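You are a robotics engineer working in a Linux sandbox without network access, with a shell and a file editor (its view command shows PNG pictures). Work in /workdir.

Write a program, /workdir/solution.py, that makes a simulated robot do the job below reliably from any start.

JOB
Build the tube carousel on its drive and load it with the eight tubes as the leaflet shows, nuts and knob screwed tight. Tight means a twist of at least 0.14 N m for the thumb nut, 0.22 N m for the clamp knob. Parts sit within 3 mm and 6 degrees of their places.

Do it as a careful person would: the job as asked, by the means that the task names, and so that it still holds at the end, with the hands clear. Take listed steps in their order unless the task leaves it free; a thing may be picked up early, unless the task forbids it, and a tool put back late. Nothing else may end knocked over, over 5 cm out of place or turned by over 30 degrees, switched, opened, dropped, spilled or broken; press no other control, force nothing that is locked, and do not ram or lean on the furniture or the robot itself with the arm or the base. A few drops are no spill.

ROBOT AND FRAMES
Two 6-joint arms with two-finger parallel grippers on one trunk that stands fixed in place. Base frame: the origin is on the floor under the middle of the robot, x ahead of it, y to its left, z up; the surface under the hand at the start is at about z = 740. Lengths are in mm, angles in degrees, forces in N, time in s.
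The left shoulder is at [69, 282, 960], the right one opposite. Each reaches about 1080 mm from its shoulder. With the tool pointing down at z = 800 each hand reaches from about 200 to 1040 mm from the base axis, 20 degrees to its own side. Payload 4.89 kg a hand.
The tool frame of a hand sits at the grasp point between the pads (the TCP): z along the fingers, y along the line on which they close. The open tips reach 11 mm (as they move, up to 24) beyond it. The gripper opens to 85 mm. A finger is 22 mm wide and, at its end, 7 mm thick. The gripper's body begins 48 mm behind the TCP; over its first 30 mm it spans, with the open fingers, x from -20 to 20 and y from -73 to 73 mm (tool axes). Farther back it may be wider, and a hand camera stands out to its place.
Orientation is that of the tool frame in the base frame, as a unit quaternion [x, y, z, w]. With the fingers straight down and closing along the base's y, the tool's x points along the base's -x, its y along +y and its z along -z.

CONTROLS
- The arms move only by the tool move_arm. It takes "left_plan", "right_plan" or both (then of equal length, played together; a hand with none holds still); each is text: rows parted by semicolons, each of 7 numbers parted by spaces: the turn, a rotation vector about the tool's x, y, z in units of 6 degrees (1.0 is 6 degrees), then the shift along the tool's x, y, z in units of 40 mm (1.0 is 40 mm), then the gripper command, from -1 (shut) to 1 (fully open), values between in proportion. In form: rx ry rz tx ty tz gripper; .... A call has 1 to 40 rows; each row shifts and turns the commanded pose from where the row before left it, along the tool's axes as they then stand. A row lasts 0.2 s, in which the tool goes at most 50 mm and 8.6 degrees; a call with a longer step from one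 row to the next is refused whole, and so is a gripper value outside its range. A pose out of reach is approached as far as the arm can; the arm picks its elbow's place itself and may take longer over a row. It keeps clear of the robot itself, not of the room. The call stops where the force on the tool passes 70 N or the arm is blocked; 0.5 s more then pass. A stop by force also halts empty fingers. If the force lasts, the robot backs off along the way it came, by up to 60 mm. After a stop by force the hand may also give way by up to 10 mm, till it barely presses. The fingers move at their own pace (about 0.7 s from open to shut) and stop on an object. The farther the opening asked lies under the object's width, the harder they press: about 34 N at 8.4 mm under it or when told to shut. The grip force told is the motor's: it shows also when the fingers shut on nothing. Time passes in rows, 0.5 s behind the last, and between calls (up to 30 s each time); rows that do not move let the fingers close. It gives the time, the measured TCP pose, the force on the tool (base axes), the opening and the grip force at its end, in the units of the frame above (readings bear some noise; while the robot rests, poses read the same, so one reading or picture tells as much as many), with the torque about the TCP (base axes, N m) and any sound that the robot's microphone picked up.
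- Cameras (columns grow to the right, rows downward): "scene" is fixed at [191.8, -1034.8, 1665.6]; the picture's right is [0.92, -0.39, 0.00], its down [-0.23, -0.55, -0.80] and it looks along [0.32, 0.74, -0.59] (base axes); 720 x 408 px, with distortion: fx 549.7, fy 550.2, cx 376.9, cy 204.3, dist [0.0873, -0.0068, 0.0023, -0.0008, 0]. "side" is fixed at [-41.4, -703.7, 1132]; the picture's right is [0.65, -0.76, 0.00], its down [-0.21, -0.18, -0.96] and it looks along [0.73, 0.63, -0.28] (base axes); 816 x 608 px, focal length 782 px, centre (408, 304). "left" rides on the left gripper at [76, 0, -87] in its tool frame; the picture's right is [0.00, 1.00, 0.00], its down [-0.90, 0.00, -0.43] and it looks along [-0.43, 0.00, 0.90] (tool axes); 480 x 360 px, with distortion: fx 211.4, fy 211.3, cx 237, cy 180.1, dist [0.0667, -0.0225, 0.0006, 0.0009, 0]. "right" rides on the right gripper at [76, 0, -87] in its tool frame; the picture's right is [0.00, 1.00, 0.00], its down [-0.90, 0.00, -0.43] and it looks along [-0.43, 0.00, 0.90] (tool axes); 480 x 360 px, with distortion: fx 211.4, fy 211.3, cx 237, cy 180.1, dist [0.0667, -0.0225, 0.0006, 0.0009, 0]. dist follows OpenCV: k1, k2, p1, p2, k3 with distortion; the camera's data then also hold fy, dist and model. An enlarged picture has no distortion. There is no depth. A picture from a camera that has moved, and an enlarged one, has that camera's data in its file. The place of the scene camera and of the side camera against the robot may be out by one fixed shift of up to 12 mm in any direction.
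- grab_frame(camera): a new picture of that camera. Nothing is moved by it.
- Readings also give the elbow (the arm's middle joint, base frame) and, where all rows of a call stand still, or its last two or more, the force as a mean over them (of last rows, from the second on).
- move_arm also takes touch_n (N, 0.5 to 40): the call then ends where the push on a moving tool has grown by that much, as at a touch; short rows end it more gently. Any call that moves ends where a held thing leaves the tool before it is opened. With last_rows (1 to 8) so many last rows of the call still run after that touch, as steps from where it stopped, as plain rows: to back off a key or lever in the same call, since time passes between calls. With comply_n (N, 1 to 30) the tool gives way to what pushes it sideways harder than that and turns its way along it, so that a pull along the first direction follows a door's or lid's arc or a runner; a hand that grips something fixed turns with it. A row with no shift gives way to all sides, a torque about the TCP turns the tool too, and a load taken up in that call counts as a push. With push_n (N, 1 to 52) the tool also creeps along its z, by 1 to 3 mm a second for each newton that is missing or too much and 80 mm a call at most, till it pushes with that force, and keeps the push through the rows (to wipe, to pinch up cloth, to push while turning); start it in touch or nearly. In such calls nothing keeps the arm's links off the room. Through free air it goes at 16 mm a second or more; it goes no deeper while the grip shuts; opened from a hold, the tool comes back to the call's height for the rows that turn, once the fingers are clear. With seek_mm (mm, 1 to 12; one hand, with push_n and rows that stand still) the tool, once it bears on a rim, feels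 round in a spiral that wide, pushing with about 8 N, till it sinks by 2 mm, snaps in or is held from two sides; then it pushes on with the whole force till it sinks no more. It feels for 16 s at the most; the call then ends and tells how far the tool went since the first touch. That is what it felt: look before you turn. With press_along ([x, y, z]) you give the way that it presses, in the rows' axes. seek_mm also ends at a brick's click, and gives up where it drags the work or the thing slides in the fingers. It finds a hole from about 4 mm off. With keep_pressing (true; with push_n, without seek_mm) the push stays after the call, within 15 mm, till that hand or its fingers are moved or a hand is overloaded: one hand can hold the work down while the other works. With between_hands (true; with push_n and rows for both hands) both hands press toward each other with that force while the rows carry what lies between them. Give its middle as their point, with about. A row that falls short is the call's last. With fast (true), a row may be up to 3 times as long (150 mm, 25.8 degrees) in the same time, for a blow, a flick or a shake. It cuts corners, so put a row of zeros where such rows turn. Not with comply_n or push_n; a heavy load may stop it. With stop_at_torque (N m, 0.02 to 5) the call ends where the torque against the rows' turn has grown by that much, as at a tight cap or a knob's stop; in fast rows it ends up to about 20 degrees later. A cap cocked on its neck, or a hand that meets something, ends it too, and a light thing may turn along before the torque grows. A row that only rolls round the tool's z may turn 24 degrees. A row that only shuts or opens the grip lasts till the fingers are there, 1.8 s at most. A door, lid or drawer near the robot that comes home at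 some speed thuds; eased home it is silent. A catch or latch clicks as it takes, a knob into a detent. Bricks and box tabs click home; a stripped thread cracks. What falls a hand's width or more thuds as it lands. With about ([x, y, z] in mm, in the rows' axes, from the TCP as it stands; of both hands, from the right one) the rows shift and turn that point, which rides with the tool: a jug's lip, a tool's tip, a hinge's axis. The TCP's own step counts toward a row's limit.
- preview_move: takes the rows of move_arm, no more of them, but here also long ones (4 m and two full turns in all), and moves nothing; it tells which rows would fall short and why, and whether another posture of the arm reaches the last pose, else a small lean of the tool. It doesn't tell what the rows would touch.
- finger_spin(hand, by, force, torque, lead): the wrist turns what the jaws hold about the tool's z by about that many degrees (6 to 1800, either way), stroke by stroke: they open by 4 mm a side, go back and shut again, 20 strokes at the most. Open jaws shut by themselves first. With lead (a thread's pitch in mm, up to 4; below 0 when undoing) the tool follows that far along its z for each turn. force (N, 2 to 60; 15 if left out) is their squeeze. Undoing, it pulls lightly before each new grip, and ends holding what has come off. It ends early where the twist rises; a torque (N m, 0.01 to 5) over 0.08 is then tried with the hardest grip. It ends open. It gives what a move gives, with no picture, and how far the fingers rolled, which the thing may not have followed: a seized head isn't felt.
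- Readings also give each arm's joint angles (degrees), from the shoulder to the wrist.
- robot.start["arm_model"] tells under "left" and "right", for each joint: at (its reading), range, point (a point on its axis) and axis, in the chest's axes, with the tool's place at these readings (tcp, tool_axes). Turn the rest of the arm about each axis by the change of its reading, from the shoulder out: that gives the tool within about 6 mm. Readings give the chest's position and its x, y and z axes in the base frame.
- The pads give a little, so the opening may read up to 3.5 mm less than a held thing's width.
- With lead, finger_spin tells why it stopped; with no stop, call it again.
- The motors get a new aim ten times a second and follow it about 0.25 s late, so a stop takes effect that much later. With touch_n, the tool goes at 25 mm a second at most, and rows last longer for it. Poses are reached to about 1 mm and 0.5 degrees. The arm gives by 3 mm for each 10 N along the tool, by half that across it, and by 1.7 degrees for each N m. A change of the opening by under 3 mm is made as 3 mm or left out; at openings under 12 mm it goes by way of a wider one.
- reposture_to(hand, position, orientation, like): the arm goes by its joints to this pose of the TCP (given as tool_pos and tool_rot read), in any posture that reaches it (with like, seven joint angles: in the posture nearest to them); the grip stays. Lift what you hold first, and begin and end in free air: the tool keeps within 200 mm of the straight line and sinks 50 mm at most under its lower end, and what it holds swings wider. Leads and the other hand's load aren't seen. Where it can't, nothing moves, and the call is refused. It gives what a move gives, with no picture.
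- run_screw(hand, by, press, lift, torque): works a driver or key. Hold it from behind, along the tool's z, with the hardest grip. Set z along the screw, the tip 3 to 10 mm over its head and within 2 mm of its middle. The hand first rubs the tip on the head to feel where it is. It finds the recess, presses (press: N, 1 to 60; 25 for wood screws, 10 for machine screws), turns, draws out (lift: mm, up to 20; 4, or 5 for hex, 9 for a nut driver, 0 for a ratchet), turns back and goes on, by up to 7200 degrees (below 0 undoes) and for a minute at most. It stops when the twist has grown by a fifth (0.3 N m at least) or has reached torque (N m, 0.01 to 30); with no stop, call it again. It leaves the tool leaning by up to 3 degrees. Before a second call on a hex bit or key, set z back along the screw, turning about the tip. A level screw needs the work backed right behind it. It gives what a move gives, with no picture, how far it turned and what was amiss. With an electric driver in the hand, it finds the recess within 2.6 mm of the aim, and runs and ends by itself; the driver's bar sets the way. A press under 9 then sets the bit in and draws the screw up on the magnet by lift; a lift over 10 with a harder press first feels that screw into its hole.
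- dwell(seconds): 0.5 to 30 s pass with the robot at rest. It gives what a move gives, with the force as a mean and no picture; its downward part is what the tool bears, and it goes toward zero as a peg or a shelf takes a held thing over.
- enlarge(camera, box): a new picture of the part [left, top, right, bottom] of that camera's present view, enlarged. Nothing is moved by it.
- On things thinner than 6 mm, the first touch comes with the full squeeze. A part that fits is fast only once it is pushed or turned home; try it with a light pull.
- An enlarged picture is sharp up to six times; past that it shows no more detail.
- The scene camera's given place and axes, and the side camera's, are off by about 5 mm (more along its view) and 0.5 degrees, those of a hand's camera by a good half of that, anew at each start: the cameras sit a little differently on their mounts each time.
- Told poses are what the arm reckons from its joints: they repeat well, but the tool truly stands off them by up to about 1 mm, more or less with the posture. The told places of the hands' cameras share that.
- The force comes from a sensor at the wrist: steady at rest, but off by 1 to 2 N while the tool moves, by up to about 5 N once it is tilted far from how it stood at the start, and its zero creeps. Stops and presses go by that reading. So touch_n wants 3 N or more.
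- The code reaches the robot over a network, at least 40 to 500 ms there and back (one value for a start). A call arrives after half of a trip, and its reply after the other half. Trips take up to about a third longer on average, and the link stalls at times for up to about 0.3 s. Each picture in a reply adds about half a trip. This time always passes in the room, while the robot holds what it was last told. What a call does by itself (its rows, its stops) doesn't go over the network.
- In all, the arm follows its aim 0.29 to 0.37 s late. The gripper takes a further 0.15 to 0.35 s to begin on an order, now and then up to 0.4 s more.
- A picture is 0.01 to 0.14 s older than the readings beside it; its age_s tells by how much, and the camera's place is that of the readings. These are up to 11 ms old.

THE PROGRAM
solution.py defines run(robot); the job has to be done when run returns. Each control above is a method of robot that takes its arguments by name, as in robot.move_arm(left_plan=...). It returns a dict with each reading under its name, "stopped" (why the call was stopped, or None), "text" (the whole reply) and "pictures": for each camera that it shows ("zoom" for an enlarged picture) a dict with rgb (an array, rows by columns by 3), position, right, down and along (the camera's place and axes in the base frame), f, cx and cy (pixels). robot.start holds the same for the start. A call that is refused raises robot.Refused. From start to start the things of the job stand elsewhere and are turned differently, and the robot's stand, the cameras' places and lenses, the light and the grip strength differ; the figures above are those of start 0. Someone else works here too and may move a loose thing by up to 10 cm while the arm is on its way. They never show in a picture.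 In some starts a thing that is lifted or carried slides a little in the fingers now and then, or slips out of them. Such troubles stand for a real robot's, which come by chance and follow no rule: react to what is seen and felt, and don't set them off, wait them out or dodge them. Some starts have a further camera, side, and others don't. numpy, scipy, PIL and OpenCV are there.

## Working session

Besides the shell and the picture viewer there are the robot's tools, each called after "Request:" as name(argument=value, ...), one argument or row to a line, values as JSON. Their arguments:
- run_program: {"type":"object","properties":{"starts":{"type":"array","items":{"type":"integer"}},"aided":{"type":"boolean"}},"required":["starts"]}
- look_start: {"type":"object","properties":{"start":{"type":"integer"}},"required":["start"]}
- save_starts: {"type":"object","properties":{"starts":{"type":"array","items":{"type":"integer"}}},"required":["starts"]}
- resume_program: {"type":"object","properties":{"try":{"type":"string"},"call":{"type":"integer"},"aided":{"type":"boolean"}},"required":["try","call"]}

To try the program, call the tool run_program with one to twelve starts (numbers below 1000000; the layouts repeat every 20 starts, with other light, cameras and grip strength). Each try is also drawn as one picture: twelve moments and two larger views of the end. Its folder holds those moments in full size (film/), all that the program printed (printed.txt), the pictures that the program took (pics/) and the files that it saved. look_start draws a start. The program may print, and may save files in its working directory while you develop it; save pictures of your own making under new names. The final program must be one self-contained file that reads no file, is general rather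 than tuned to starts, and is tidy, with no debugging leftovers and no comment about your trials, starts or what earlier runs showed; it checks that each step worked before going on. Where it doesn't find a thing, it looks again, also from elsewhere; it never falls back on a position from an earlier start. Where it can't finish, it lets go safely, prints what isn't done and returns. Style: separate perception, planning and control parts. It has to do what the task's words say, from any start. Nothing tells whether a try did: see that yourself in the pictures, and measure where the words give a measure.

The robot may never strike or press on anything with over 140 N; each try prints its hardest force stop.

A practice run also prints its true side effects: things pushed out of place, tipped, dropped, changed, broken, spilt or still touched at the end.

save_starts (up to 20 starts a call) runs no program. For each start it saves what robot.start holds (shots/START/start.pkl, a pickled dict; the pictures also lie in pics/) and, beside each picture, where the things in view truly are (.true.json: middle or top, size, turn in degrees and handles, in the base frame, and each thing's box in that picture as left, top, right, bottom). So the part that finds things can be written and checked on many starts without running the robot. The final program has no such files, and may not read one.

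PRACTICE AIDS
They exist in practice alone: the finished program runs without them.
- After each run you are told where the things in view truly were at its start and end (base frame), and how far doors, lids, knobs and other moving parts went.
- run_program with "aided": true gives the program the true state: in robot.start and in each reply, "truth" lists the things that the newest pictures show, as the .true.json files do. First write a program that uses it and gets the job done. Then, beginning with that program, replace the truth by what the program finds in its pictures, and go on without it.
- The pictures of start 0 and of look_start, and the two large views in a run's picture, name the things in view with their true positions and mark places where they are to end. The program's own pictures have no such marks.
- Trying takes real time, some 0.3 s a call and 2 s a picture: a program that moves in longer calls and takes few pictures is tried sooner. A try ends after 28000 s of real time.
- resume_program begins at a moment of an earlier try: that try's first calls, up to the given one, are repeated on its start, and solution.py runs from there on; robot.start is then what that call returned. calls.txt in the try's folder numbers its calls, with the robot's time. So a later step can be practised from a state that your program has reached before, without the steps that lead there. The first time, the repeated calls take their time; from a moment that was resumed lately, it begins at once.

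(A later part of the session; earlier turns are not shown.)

View /workdir/view/hands0.png

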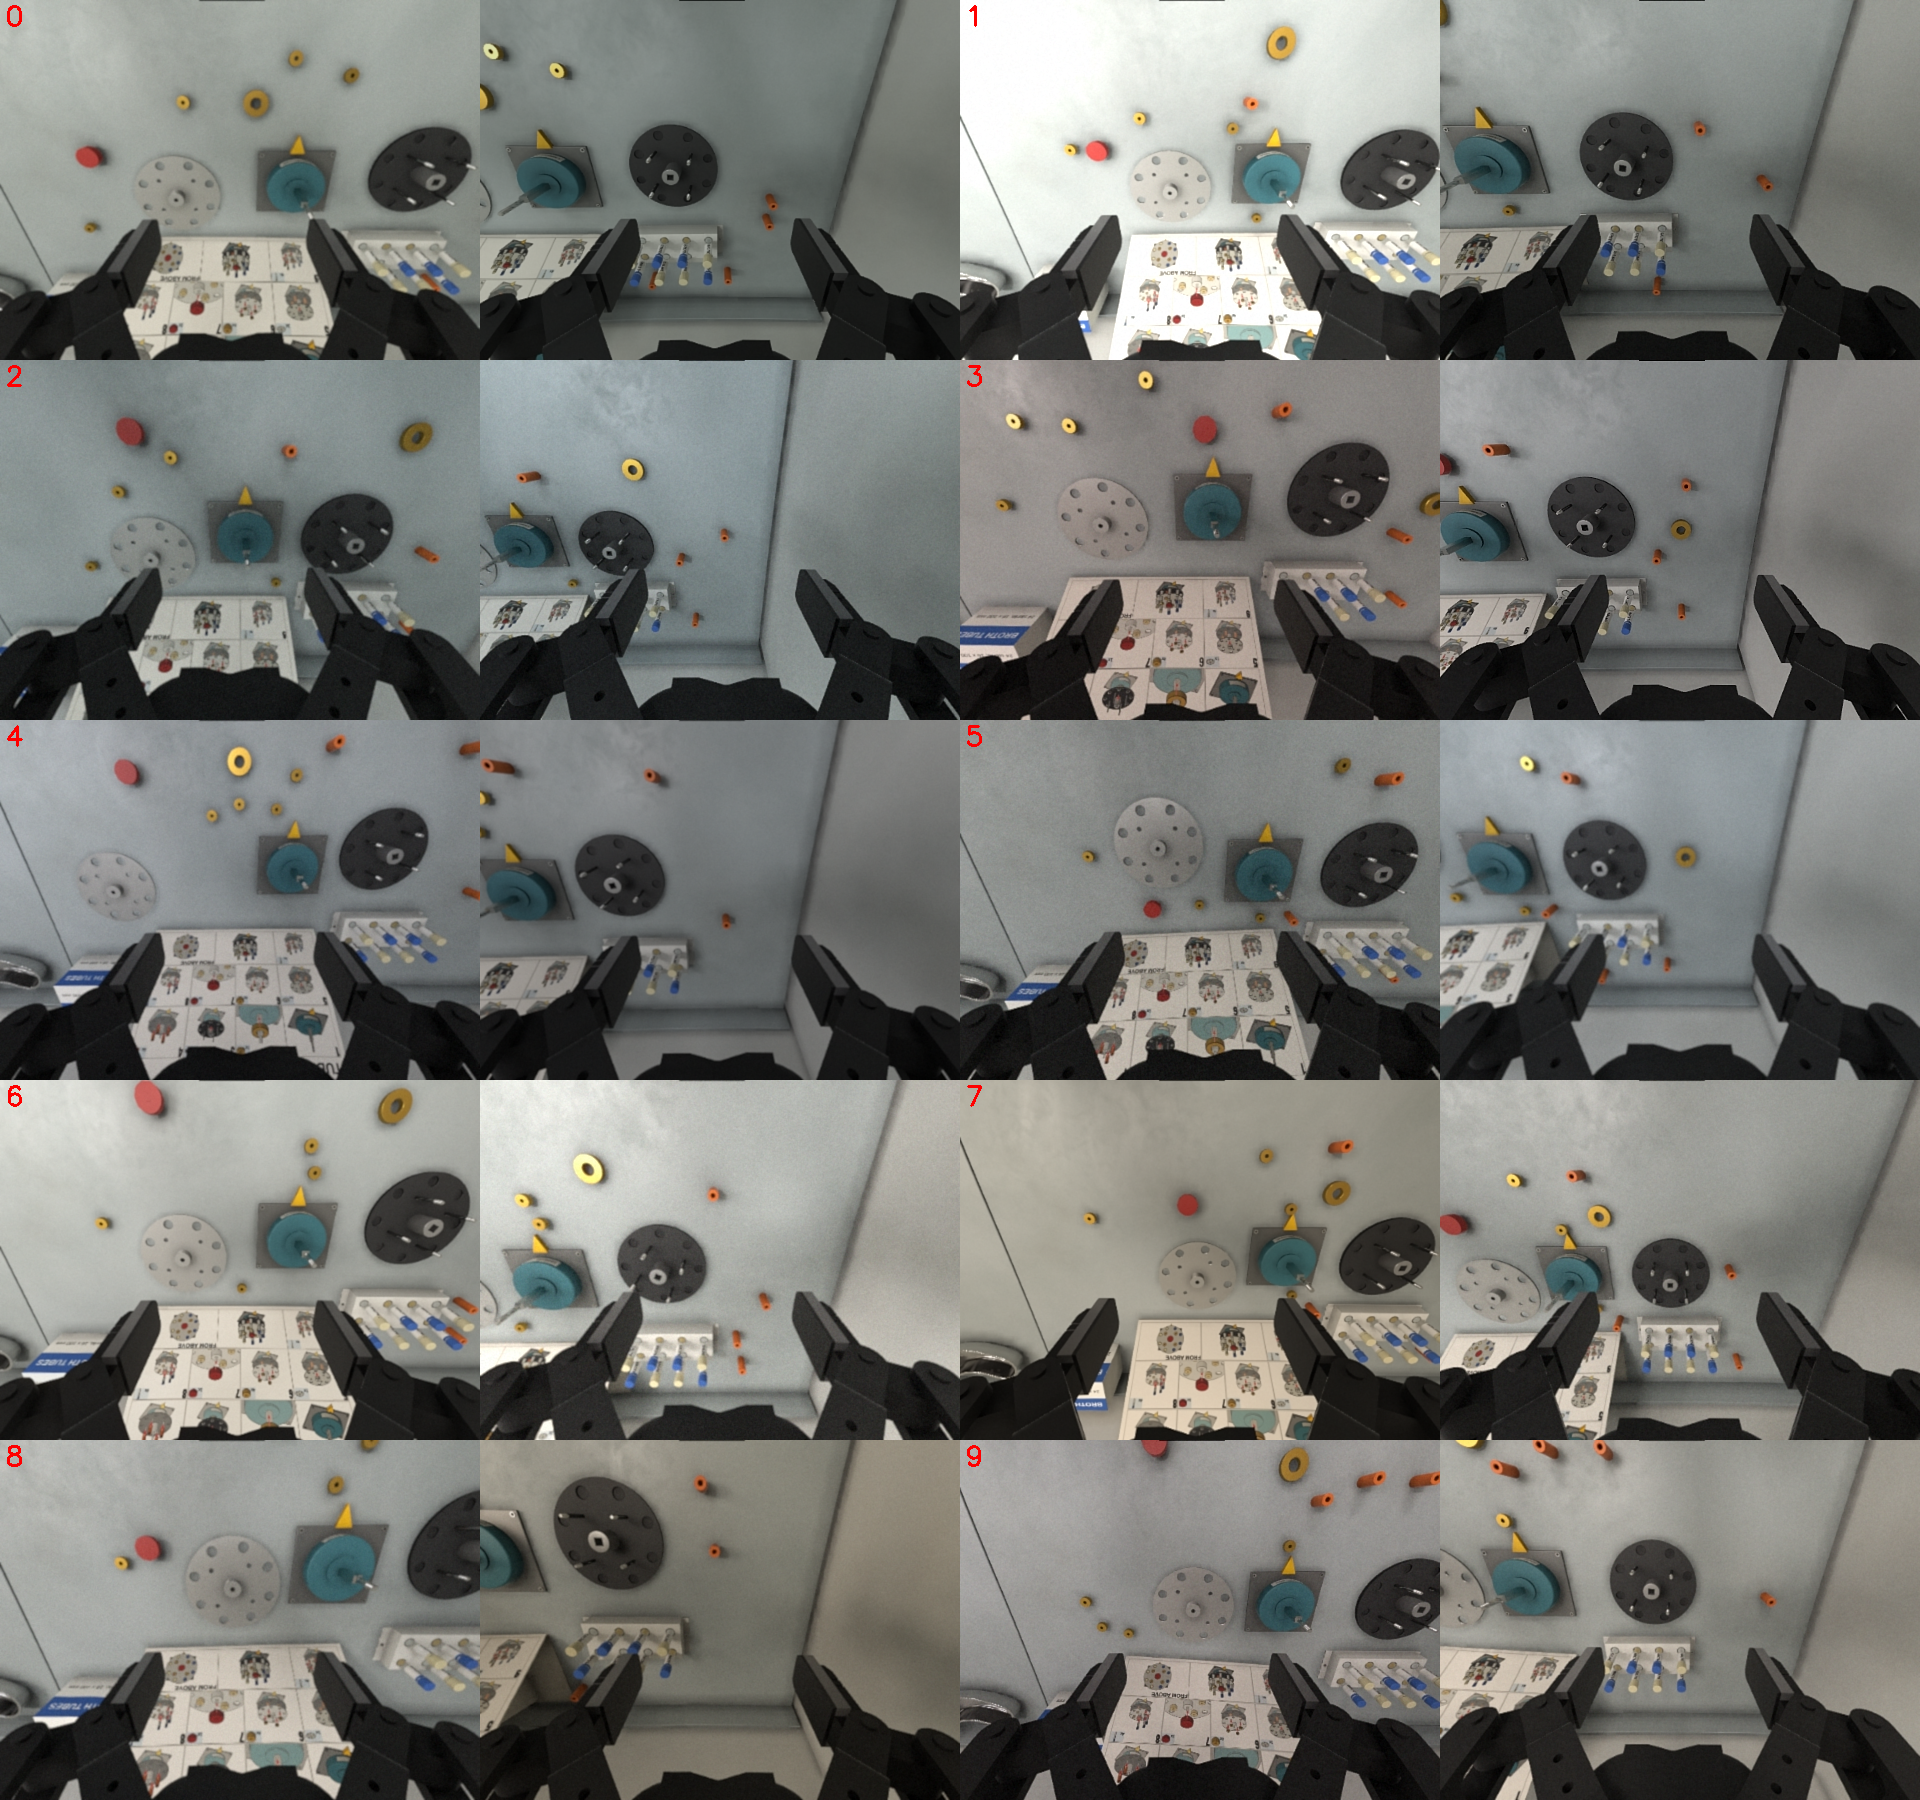

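```bash
cd /workdir; cat > solution.py <<'EOF'
import numpy as np, cv2
def run(robot):
    def z(cam, box, name):
        r = robot.enlarge(camera=cam, box=box)
        p = r["pictures"]["zoom"]
        print(name, {k:(v.shape if k=='rgb' else v) for k,v in p.items()}, r["text"][:300])
        cv2.imwrite(name+".png", p["rgb"][:,:,::-1])
    z("side",[390,150,740,430],"leaf_all")
    z("side",[430,170,570,280],"leaf_a")
    z("side",[560,180,720,290],"leaf_b")
    z("side",[410,230,560,340],"leaf_c")
    z("side",[530,250,690,360],"leaf_d")
    z("side",[395,285,545,395],"leaf_e")
    z("side",[530,310,680,420],"leaf_f")
    z("side",[280,275,440,415],"drive")
    z("side",[165,275,305,375],"lower")
    z("side",[440,370,610,470],"upper")
    z("side",[265,240,425,350],"rack")
    z("side",[220,410,340,460],"nut")
    z("right",[240,125,350,225],"drive_r")
    z("right",[125,145,235,235],"upper_r")
    z("left",[140,115,250,215],"lower_l")
    z("right",[140,230,340,360],"leaf_r")
EOF
```

```text
(no output)
```

Request:
run_program(
  starts=[0],
  aided=true,
)

```text
start 0: the program ran to its end; ended at 2 s after 16 calls; force stops 0; side effects: none; picture: runs/002_start0/film.png
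truly, at the start (base frame, mm): thrust ring middle [506.0, -94.0, 746.0], turned -76.0 degrees; lower disc middle [642.0, 231.0, 772.0], turned -94.0 degrees; upper disc middle [693.0, -253.0, 751.0], turned -90.0 degrees; spacer middle [764.0, 434.0, 760.0], turned 144.0 degrees; spacer middle [946.0, 157.0, 760.0], turned 164.0 degrees; spacer middle [712.0, 436.0, 760.0], turned -96.0 degrees; spacer middle [931.0, 347.0, 760.0], turned -76.0 degrees; cream-capped saline tube middle [805.0, 300.0, 794.0], turned -90.0 degrees; cream-capped saline tube middle [853.0, 250.0, 794.0], turned -90.0 degrees; blue-capped broth tube middle [805.0, 200.0, 794.0], turned -90.0 degrees; blue-capped broth tube middle [853.0, 150.0, 794.0], turned -90.0 degrees; blue-capped broth tube middle [805.0, 250.0, 794.0], turned -90.0 degrees; blue-capped broth tube middle [853.0, 300.0, 794.0], turned -90.0 degrees; cream-capped saline tube middle [853.0, 200.0, 794.0], turned -90.0 degrees; cream-capped saline tube middle [805.0, 150.0, 794.0], turned -90.0 degrees; thumb nut middle [440.0, -33.0, 747.0], turned 14.0 degrees
truly, at the end (base frame, mm): thrust ring middle [506.0, -94.0, 746.0], turned -76.0 degrees; lower disc middle [642.0, 231.0, 772.0], turned -94.0 degrees; upper disc middle [693.0, -253.0, 751.0], turned -90.0 degrees; spacer middle [764.0, 434.0, 760.0], turned 144.0 degrees; spacer middle [946.0, 157.0, 760.0], turned 164.0 degrees; spacer middle [712.0, 436.0, 760.0], turned -96.0 degrees; spacer middle [931.0, 347.0, 760.0], turned -76.0 degrees; cream-capped saline tube middle [805.0, 300.0, 794.0], turned -90.0 degrees; cream-capped saline tube middle [853.0, 250.0, 794.0], turned -90.0 degrees; blue-capped broth tube middle [805.0, 200.0, 794.0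], turned -90.0 degrees; blue-capped broth tube middle [853.0, 150.0, 794.0], turned -90.0 degrees; blue-capped broth tube middle [805.0, 250.0, 794.0], turned -90.0 degrees; blue-capped broth tube middle [853.0, 300.0, 794.0], turned -90.0 degrees; cream-capped saline tube middle [853.0, 200.0, 794.0], turned -90.0 degrees; cream-capped saline tube middle [805.0, 150.0, 794.0], turned -90.0 degrees; thumb nut middle [440.0, -33.0, 747.0], turned 14.0 degrees
03.7, 1132. ]), 'right': array([ 0.651 , -0.7591,  0.    ]), 'down': array([-0.2091, -0.1793, -0.9613]), 'along': array([ 0.7297,  0.6258, -0.2754]), 'f': 4556.3, 'cx': 1416.3, 'cy': 181.6, 'age_s': 0.031, 'rgb': (608, 816, 3)} 5.83 times; it has an f, cx and cy of its own
upper {'position': array([ -41.4, -703.7, 1132. ]), 'right': array([ 0.651 , -0.7591,  0.    ]), 'down': array([-0.2091, -0.1793, -0.9613]), 'along': array([ 0.7297,  0.6258, -0.2754]), 'f': 3752.2, 'cx': -153.6, 'cy': -252.8, 'age_s': 0.028, 'rgb': (608, 816, 3)} 4.80 times; it has an f, cx and cy of its own
rack {'position': array([ -41.4, -703.7, 1132. ]), 'right': array([ 0.651 , -0.7591,  0.    ]), 'down': array([-0.2091, -0.1793, -0.9613]), 'along': array([ 0.7297,  0.6258, -0.2754]), 'f': 3986.8, 'cx': 729.3, 'cy': 349.9, 'age_s': 0.028, 'rgb': (608, 816, 3)} 5.10 times; it has an f, cx and cy of its own
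nut {'position': array([ -41.4, -703.7, 1132. ]), 'right': array([ 0.651 , -0.7591,  0.    ]), 'down': array([-0.2091, -0.1793, -0.9613]), 'along': array([ 0.7297,  0.6258, -0.2754]), 'f': 5315.7, 'cx': 1278.4, 'cy': -586.8, 'age_s': 0.025, 'rgb': (608, 816, 3)} 6.80 times; it has an f, cx and cy of its own
drive_r {'position': array([ 468.4, -128.6, 1140.5]), 'right': array([-5.e-04,  1.e+00, -1.e-04]), 'down': array([9.018e-01, 4.000e-04, 4.321e-01]), 'along': array([ 4.321e-01,  1.000e-04, -9.018e-01]), 'f': 759.7, 'cx': 35.1, 'cy': 197.3, 'age_s': 0.033, 'rgb': (358, 480, 3)} 3.59 times; it has an f, cx and cy of its own
upper_r {'position': array([ 468.4, -128.6, 1140.5]), 'right': array([-5.e-04,  1.e+00, -1.e-04]), 'down': array([9.018e-01, 4.000e-04, 4.321e-01]), 'along': array([ 4.321e-01,  1.000e-04, -9.018e-01]), 'f': 844.0, 'cx': 464.1, 'cy': 140.0, 'age_s': 0.033, 'rgb': (358, 480, 3)} 3.99 times; it has an f, cx and cy of its own
lower_l {'position': array([ 474.8,  318.7, 1155.1]), 'right': array([-1.e-04,  1.e+00, -7.e-04]), 'down': array([9.020e-01, 4.000e-04, 4.317e-01]), 'along': array([ 4.317e-01, -6.000e-04, -9.020e-01]), 'f': 760.3, 'cx': 389.0, 'cy': 232.9, 'age_s': 0.038, 'rgb': (358, 480, 3)} 3.60 times; it has an f, cx and cy of its own
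leaf_r {'position': array([ 468.4, -128.6, 1140.5]), 'right': array([-5.e-04,  1.e+00, -1.e-04]), 'down': array([9.018e-01, 5.000e-04, 4.321e-01]), 'along': array([ 4.321e-01,  1.000e-04, -9.018e-01]), 'f': 515.8, 'cx': 233.2, 'cy': -66.8, 'age_s': 0.047, 'rgb': (358, 480, 3)} 2.44 times; it has an f, cx and cy of its own
```

```bash
cd /workdir; ls runs/002_start0 runs/002_start0/*/ | head -90; cat runs/002_start0/calls.txt | head -5
```

```text
runs/002_start0:
calls.txt
drive.png
drive_r.png
film
film.png
leaf_a.png
leaf_all.png
leaf_b.png
leaf_c.png
leaf_d.png
leaf_e.png
leaf_f.png
leaf_r.png
lower.png
lower_l.png
nut.png
pics
printed.txt
rack.png
solution.py
upper.png
upper_r.png

runs/002_start0/film/:
00_0s.png
01_0s.png
02_0s.png
03_0s.png
04_0s.png
05_0s.png
06_2s.png
07_2s.png
08_2s.png
09_2s.png
10_2s.png
11_2s.png

runs/002_start0/pics/:
000_left.json
000_left.png
000_right.json
000_right.png
000_scene.json
000_scene.png
000_side.json
000_side.png
001_zoom.json
001_zoom.png
002_zoom.json
002_zoom.png
003_zoom.json
003_zoom.png
004_zoom.json
004_zoom.png
005_zoom.json
005_zoom.png
006_zoom.json
006_zoom.png
007_zoom.json
007_zoom.png
008_zoom.json
008_zoom.png
009_zoom.json
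009_zoom.png
010_zoom.json
010_zoom.png
011_zoom.json
011_zoom.png
012_zoom.json
012_zoom.png
013_zoom.json
013_zoom.png
014_zoom.json
014_zoom.png
015_zoom.json
015_zoom.png
016_zoom.json
016_zoom.png
1 0.1 s enlarge
2 0.2 s enlarge
3 0.3 s enlarge
4 0.4 s enlarge
5 0.6 s enlarge
```

```bash
cd /workdir; cat > mont.py <<'EOF'
import sys, cv2, numpy as np
def mont(files, out, cols=2, scale=1.0, label=True):
    ims=[cv2.imread(f) if isinstance(f,str) else f for f in files]
    h=max(i.shape[0] for i in ims); w=max(i.shape[1] for i in ims)
    rows=(len(ims)+cols-1)//cols
    M=np.zeros((rows*h,cols*w,3),np.uint8)
    for k,i in enumerate(ims):
        r,c=divmod(k,cols); i=i.copy()
        if label and isinstance(files[k],str): cv2.putText(i,files[k].split('/')[-1][:-4],(4,16),0,0.5,(0,0,255),1)
        M[r*h:r*h+i.shape[0],c*w:c*w+i.shape[1]]=i
    if scale!=1: M=cv2.resize(M,None,fx=scale,fy=scale,interpolation=cv2.INTER_AREA if scale<1 else cv2.INTER_CUBIC)
    cv2.imwrite(out,M)
if __name__=="__main__":
    mont(sys.argv[4:],sys.argv[1],int(sys.argv[2]),float(sys.argv[3]))
EOF
R=runs/002_start0; python3 mont.py view/leaf.png 2 1 $R/leaf_{a,b,c,d,e,f}.png;  python3 mont.py view/parts.png 2 1 $R/{drive,lower,upper,rack,nut,leaf_all}.png
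```

```text
(no output)
```

View /workdir/view/leaf.png

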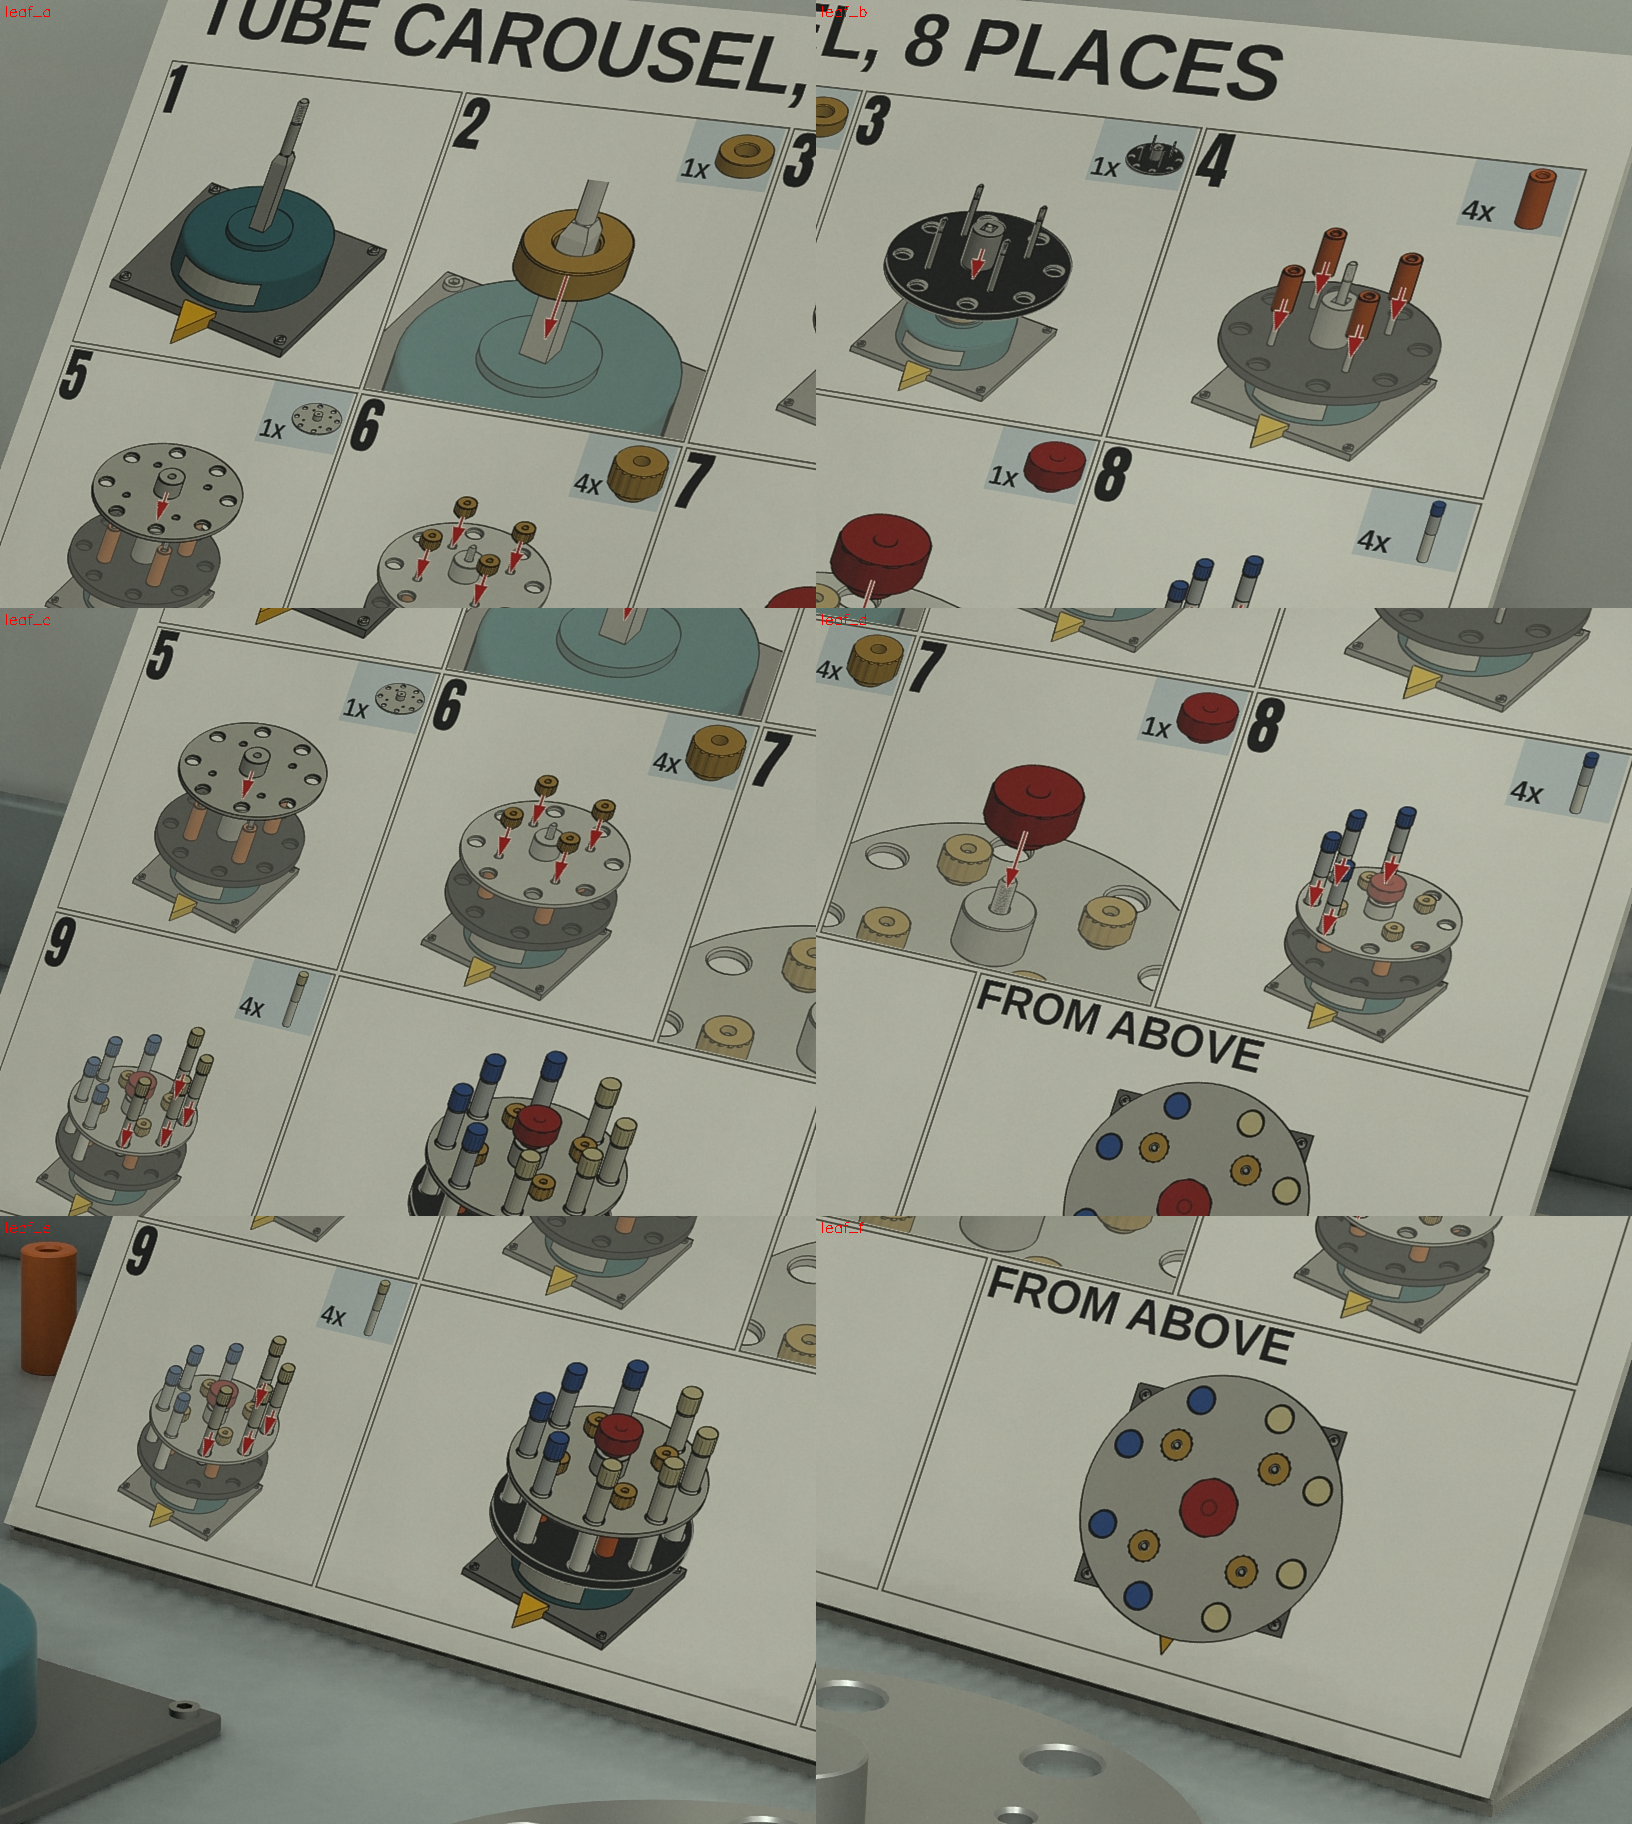

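View /workdir/view/parts.png

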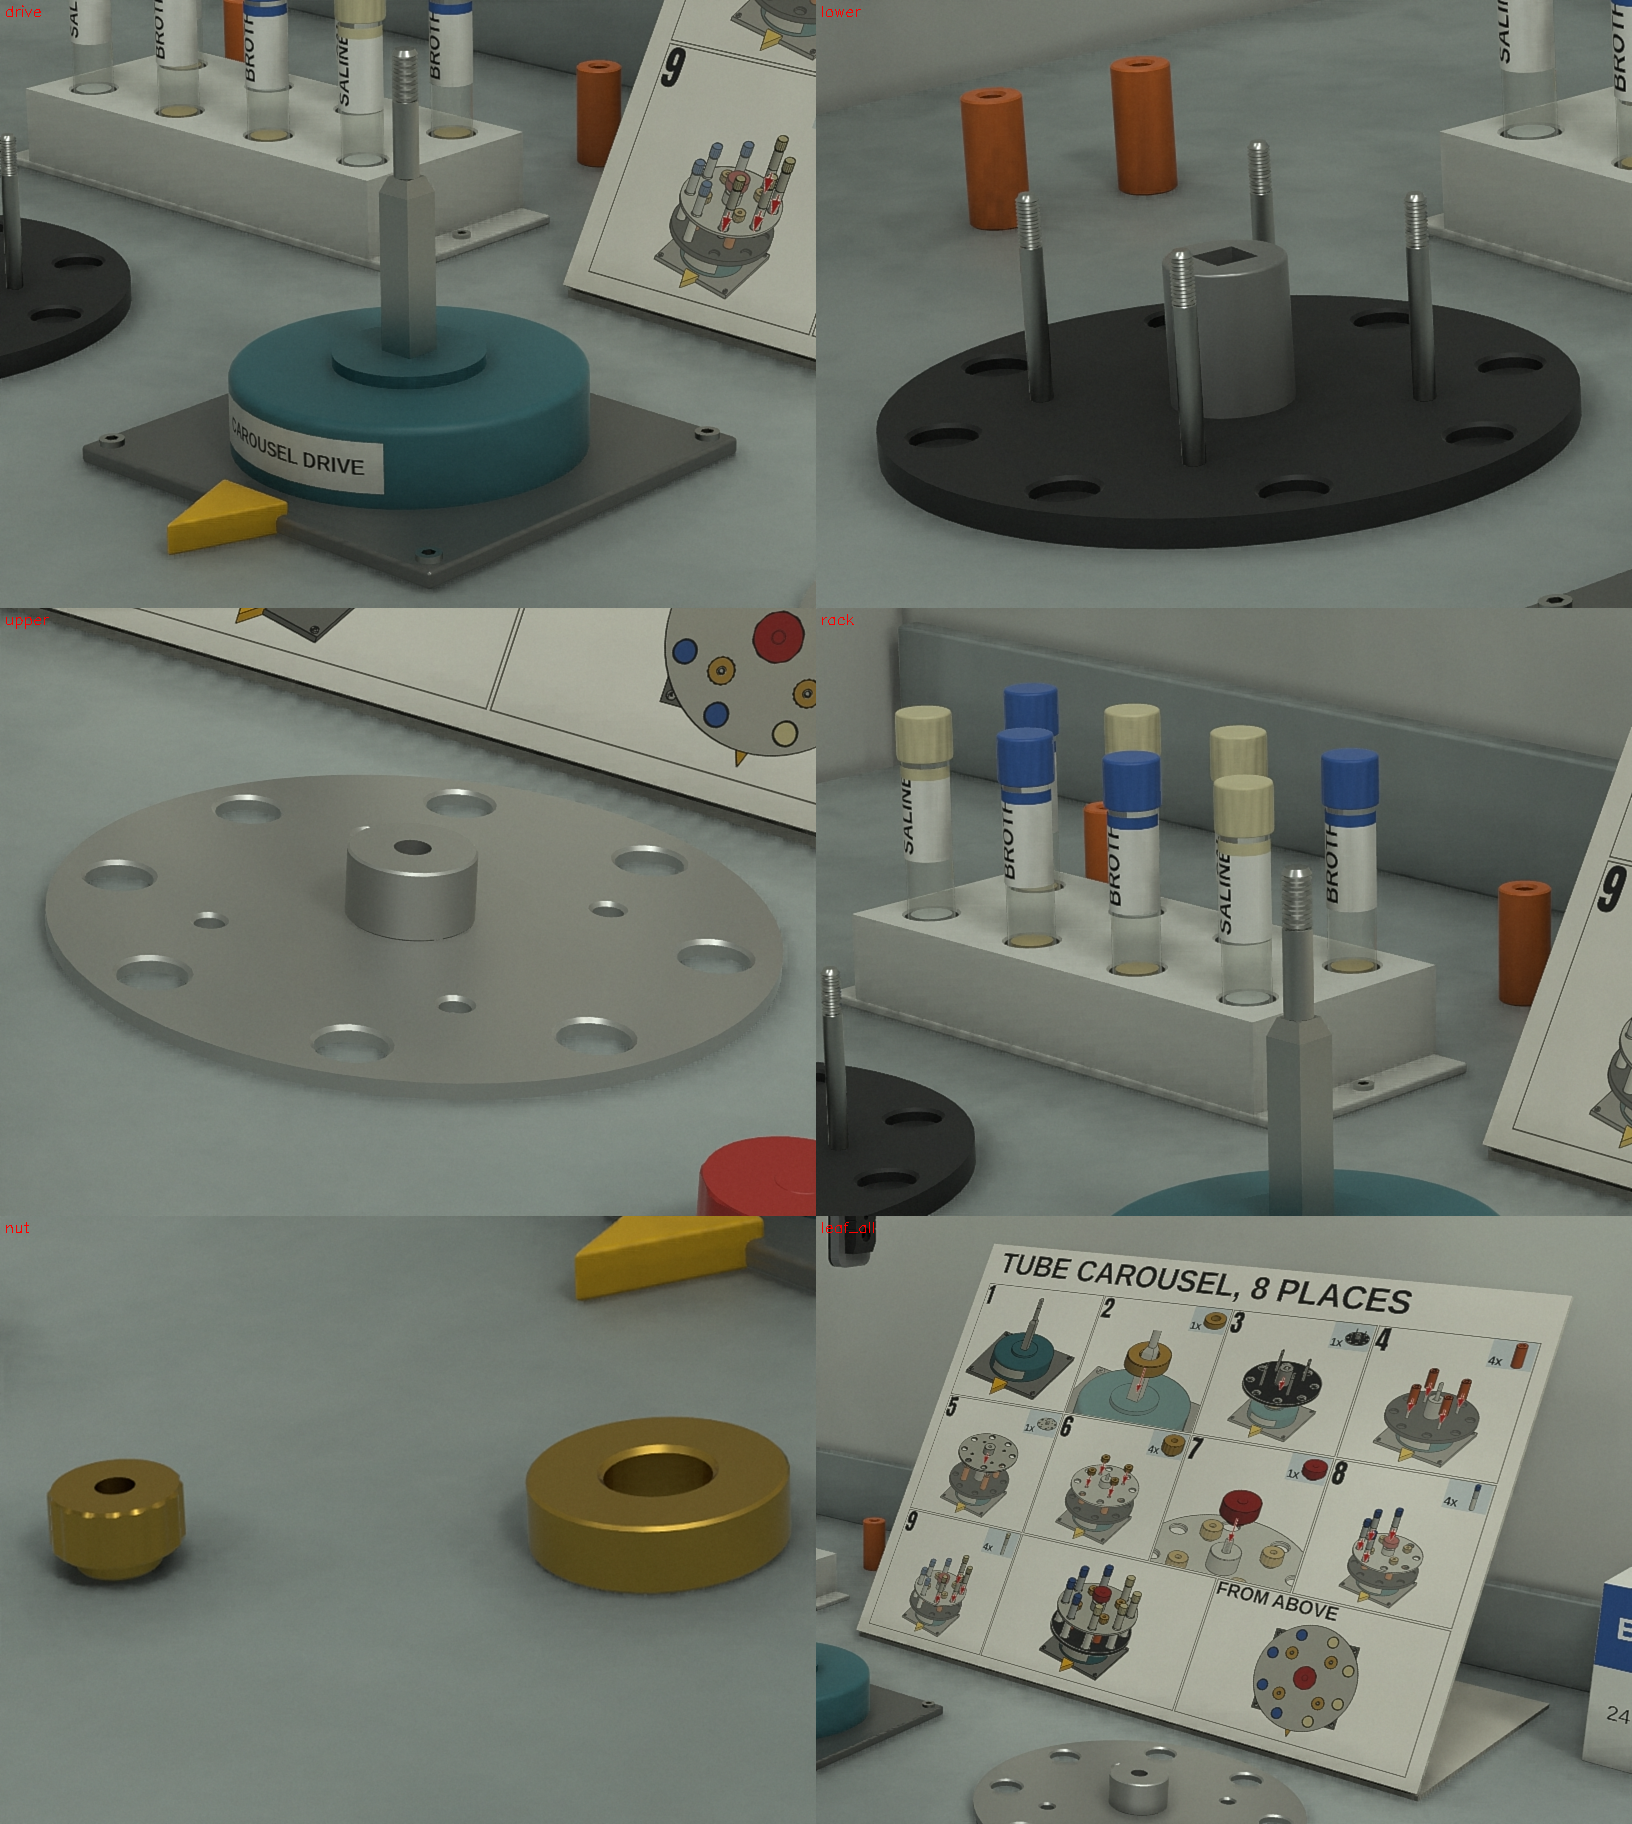

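```bash
cd /workdir; python3 -c "
import pickle, json, glob, numpy as np, cv2
from mont import mont
ims=[]
for s in range(20):
    d=pickle.load(open(f'shots/{s}/start.pkl','rb'))
    if s>12: print(s, list(d['pictures']), d['left_tool_pos'], d['right_tool_pos'])
    p=d['pictures'].get('side',d['pictures']['scene'])
    im=p['rgb'][:,:,::-1].copy()
    im=im[130:520,150:816]
    cv2.putText(im,str(s),(5,25),0,0.9,(255,0,0),2)
    ims.append(im)
mont(ims[:12],'view/side0.png',3,1)
mont(ims[12:],'view/side1.png',3,1)
import collections
R=collections.defaultdict(list)
for s in range(20):
    T={}
    for f in glob.glob(f'shots/{s}/pics/*.true.json'):
        for t in json.load(open(f))['things']:
            T[(t['name'],tuple(t['centre']))]=t
    for (n,c),t in T.items(): R[n].append(list(c)+[t['yaw']])
for n,v in R.items():
    v=np.array(v); print(n,len(v),v.min(0),v.max(0))
"

```

```text
13 ['scene', 'right', 'left', 'side'] [578.6, 368.2, 1128.7] [556.2, -67.7, 1103.0]
14 ['scene', 'right', 'left', 'side'] [594.8, 403.7, 1079.6] [524.3, -199.1, 1140.2]
15 ['scene', 'right', 'left', 'side'] [638.1, 324.2, 1128.5] [538.2, -156.1, 1081.2]
16 ['scene', 'right', 'left', 'side'] [408.0, 384.5, 1112.4] [560.5, -8.8, 1042.5]
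17 ['scene', 'right', 'left', 'side'] [593.4, 391.3, 1123.1] [580.4, -131.2, 1108.1]
18 ['scene', 'right', 'left', 'side'] [496.4, 378.4, 1052.9] [547.6, -119.8, 1132.6]
19 ['scene', 'right', 'left', 'side'] [407.6, 383.6, 1145.6] [548.7, -114.4, 1064.5]
thrust ring 20 [ 349. -129.  746. -165.] [753. 420. 746. 156.]
lower disc 20 [ 345.  173.  772. -165.] [676. 319. 772. 155.]
upper disc 20 [ 558. -424.  751. -177.] [ 717. -150.  751.  168.]
spacer 80 [ 304.  -19.  760. -177.] [995. 555. 760. 164.]
cream-capped saline tube 80 [755. 150. 794. -90.] [853. 350. 794. -90.]
blue-capped broth tube 80 [755. 150. 794. -90.] [853. 350. 794. -90.]
thumb nut 20 [ 356. -436.  747. -170.] [757. 145. 747. 163.]
```

View /workdir/view/side0.png

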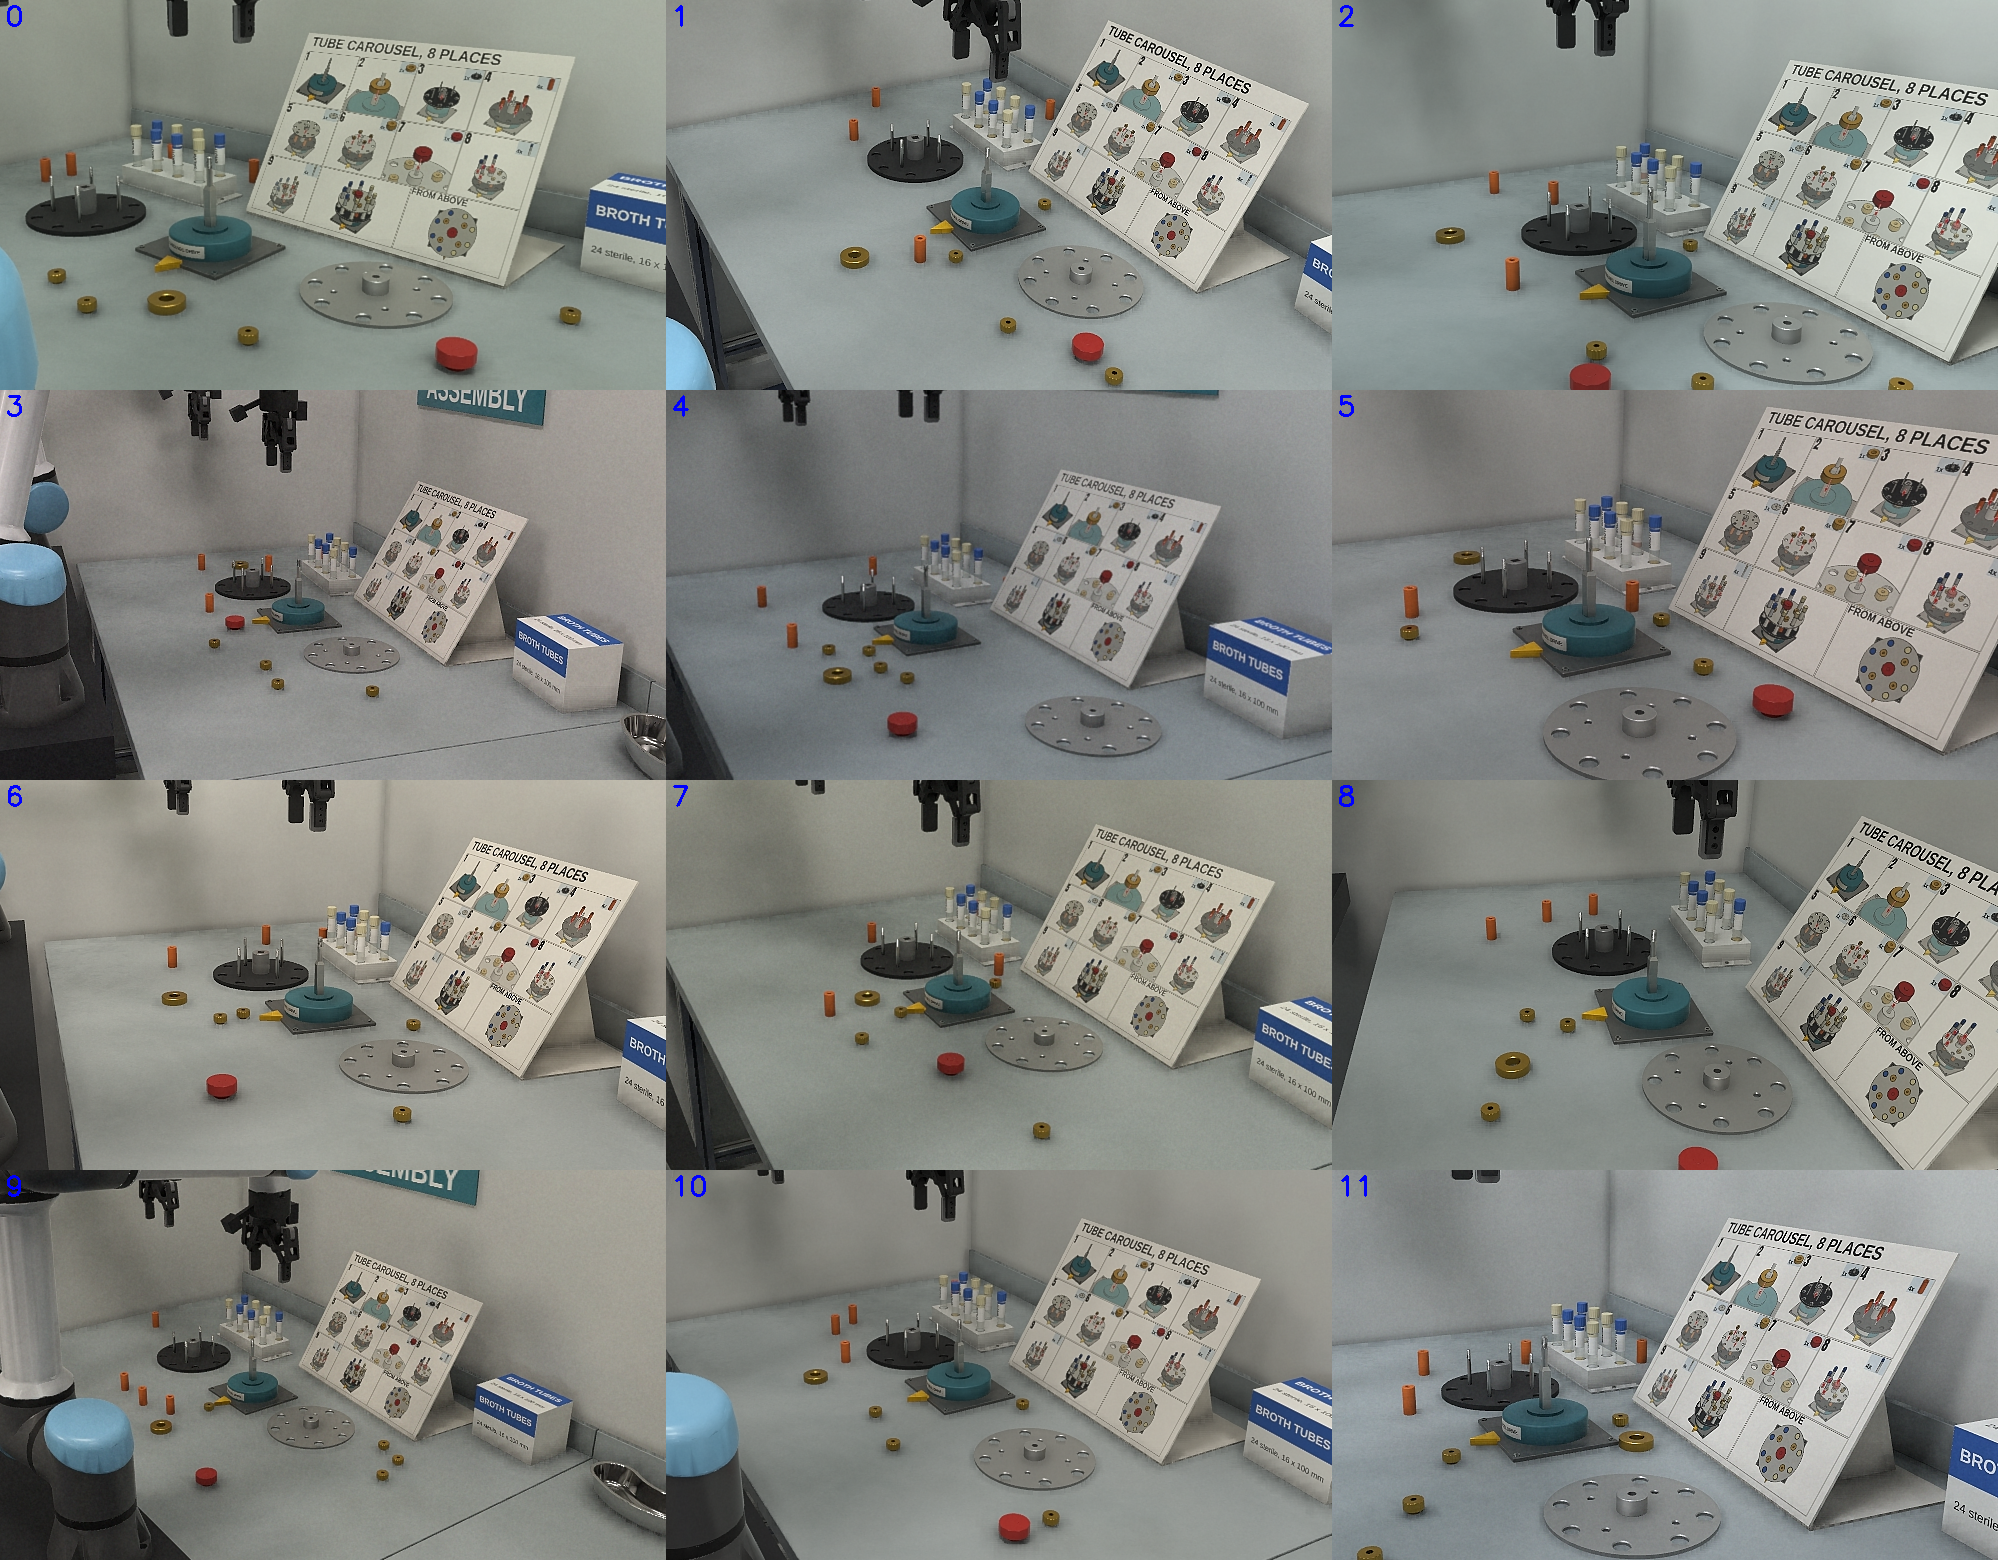

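```bash
cd /workdir; python3 -c "
import pickle, json, glob, numpy as np, cv2
from mont import mont
ims=[]
for s in range(20):
    d=pickle.load(open(f'shots/{s}/start.pkl','rb'))
    p=d['pictures']['side']
    T=json.load(open(f'shots/{s}/pics/000_side.true.json'))['things']
    tx=min(t['centre'][0] for t in T if 'tube' in t['name']); ty=min(t['centre'][1] for t in T if 'tube' in t['name'])
    # leaflet plane guess
    o=np.array([tx-10,ty-40,740.]); u=np.array([0,-1,0.]); v=np.array([np.sin(.35),0,np.cos(.35)])
    a,b=np.meshgrid(np.arange(150,480,.7),np.arange(170,-20,-.7))
    P=o+a[...,None]*u+b[...,None]*v-p['position']
    z=P@p['along']; X=(P@p['right'])/z*p['f']+p['cx']; Y=(P@p['down'])/z*p['f']+p['cy']
    im=cv2.remap(p['rgb'][:,:,::-1],X.astype('f4'),Y.astype('f4'),cv2.INTER_CUBIC)
    cv2.putText(im,f'{s} {tx} {ty}',(5,25),0,0.7,(255,0,0),2)
    ims.append(im)
mont(ims,'view/pat.png',4,1)
"

```

```text
(no output)
```

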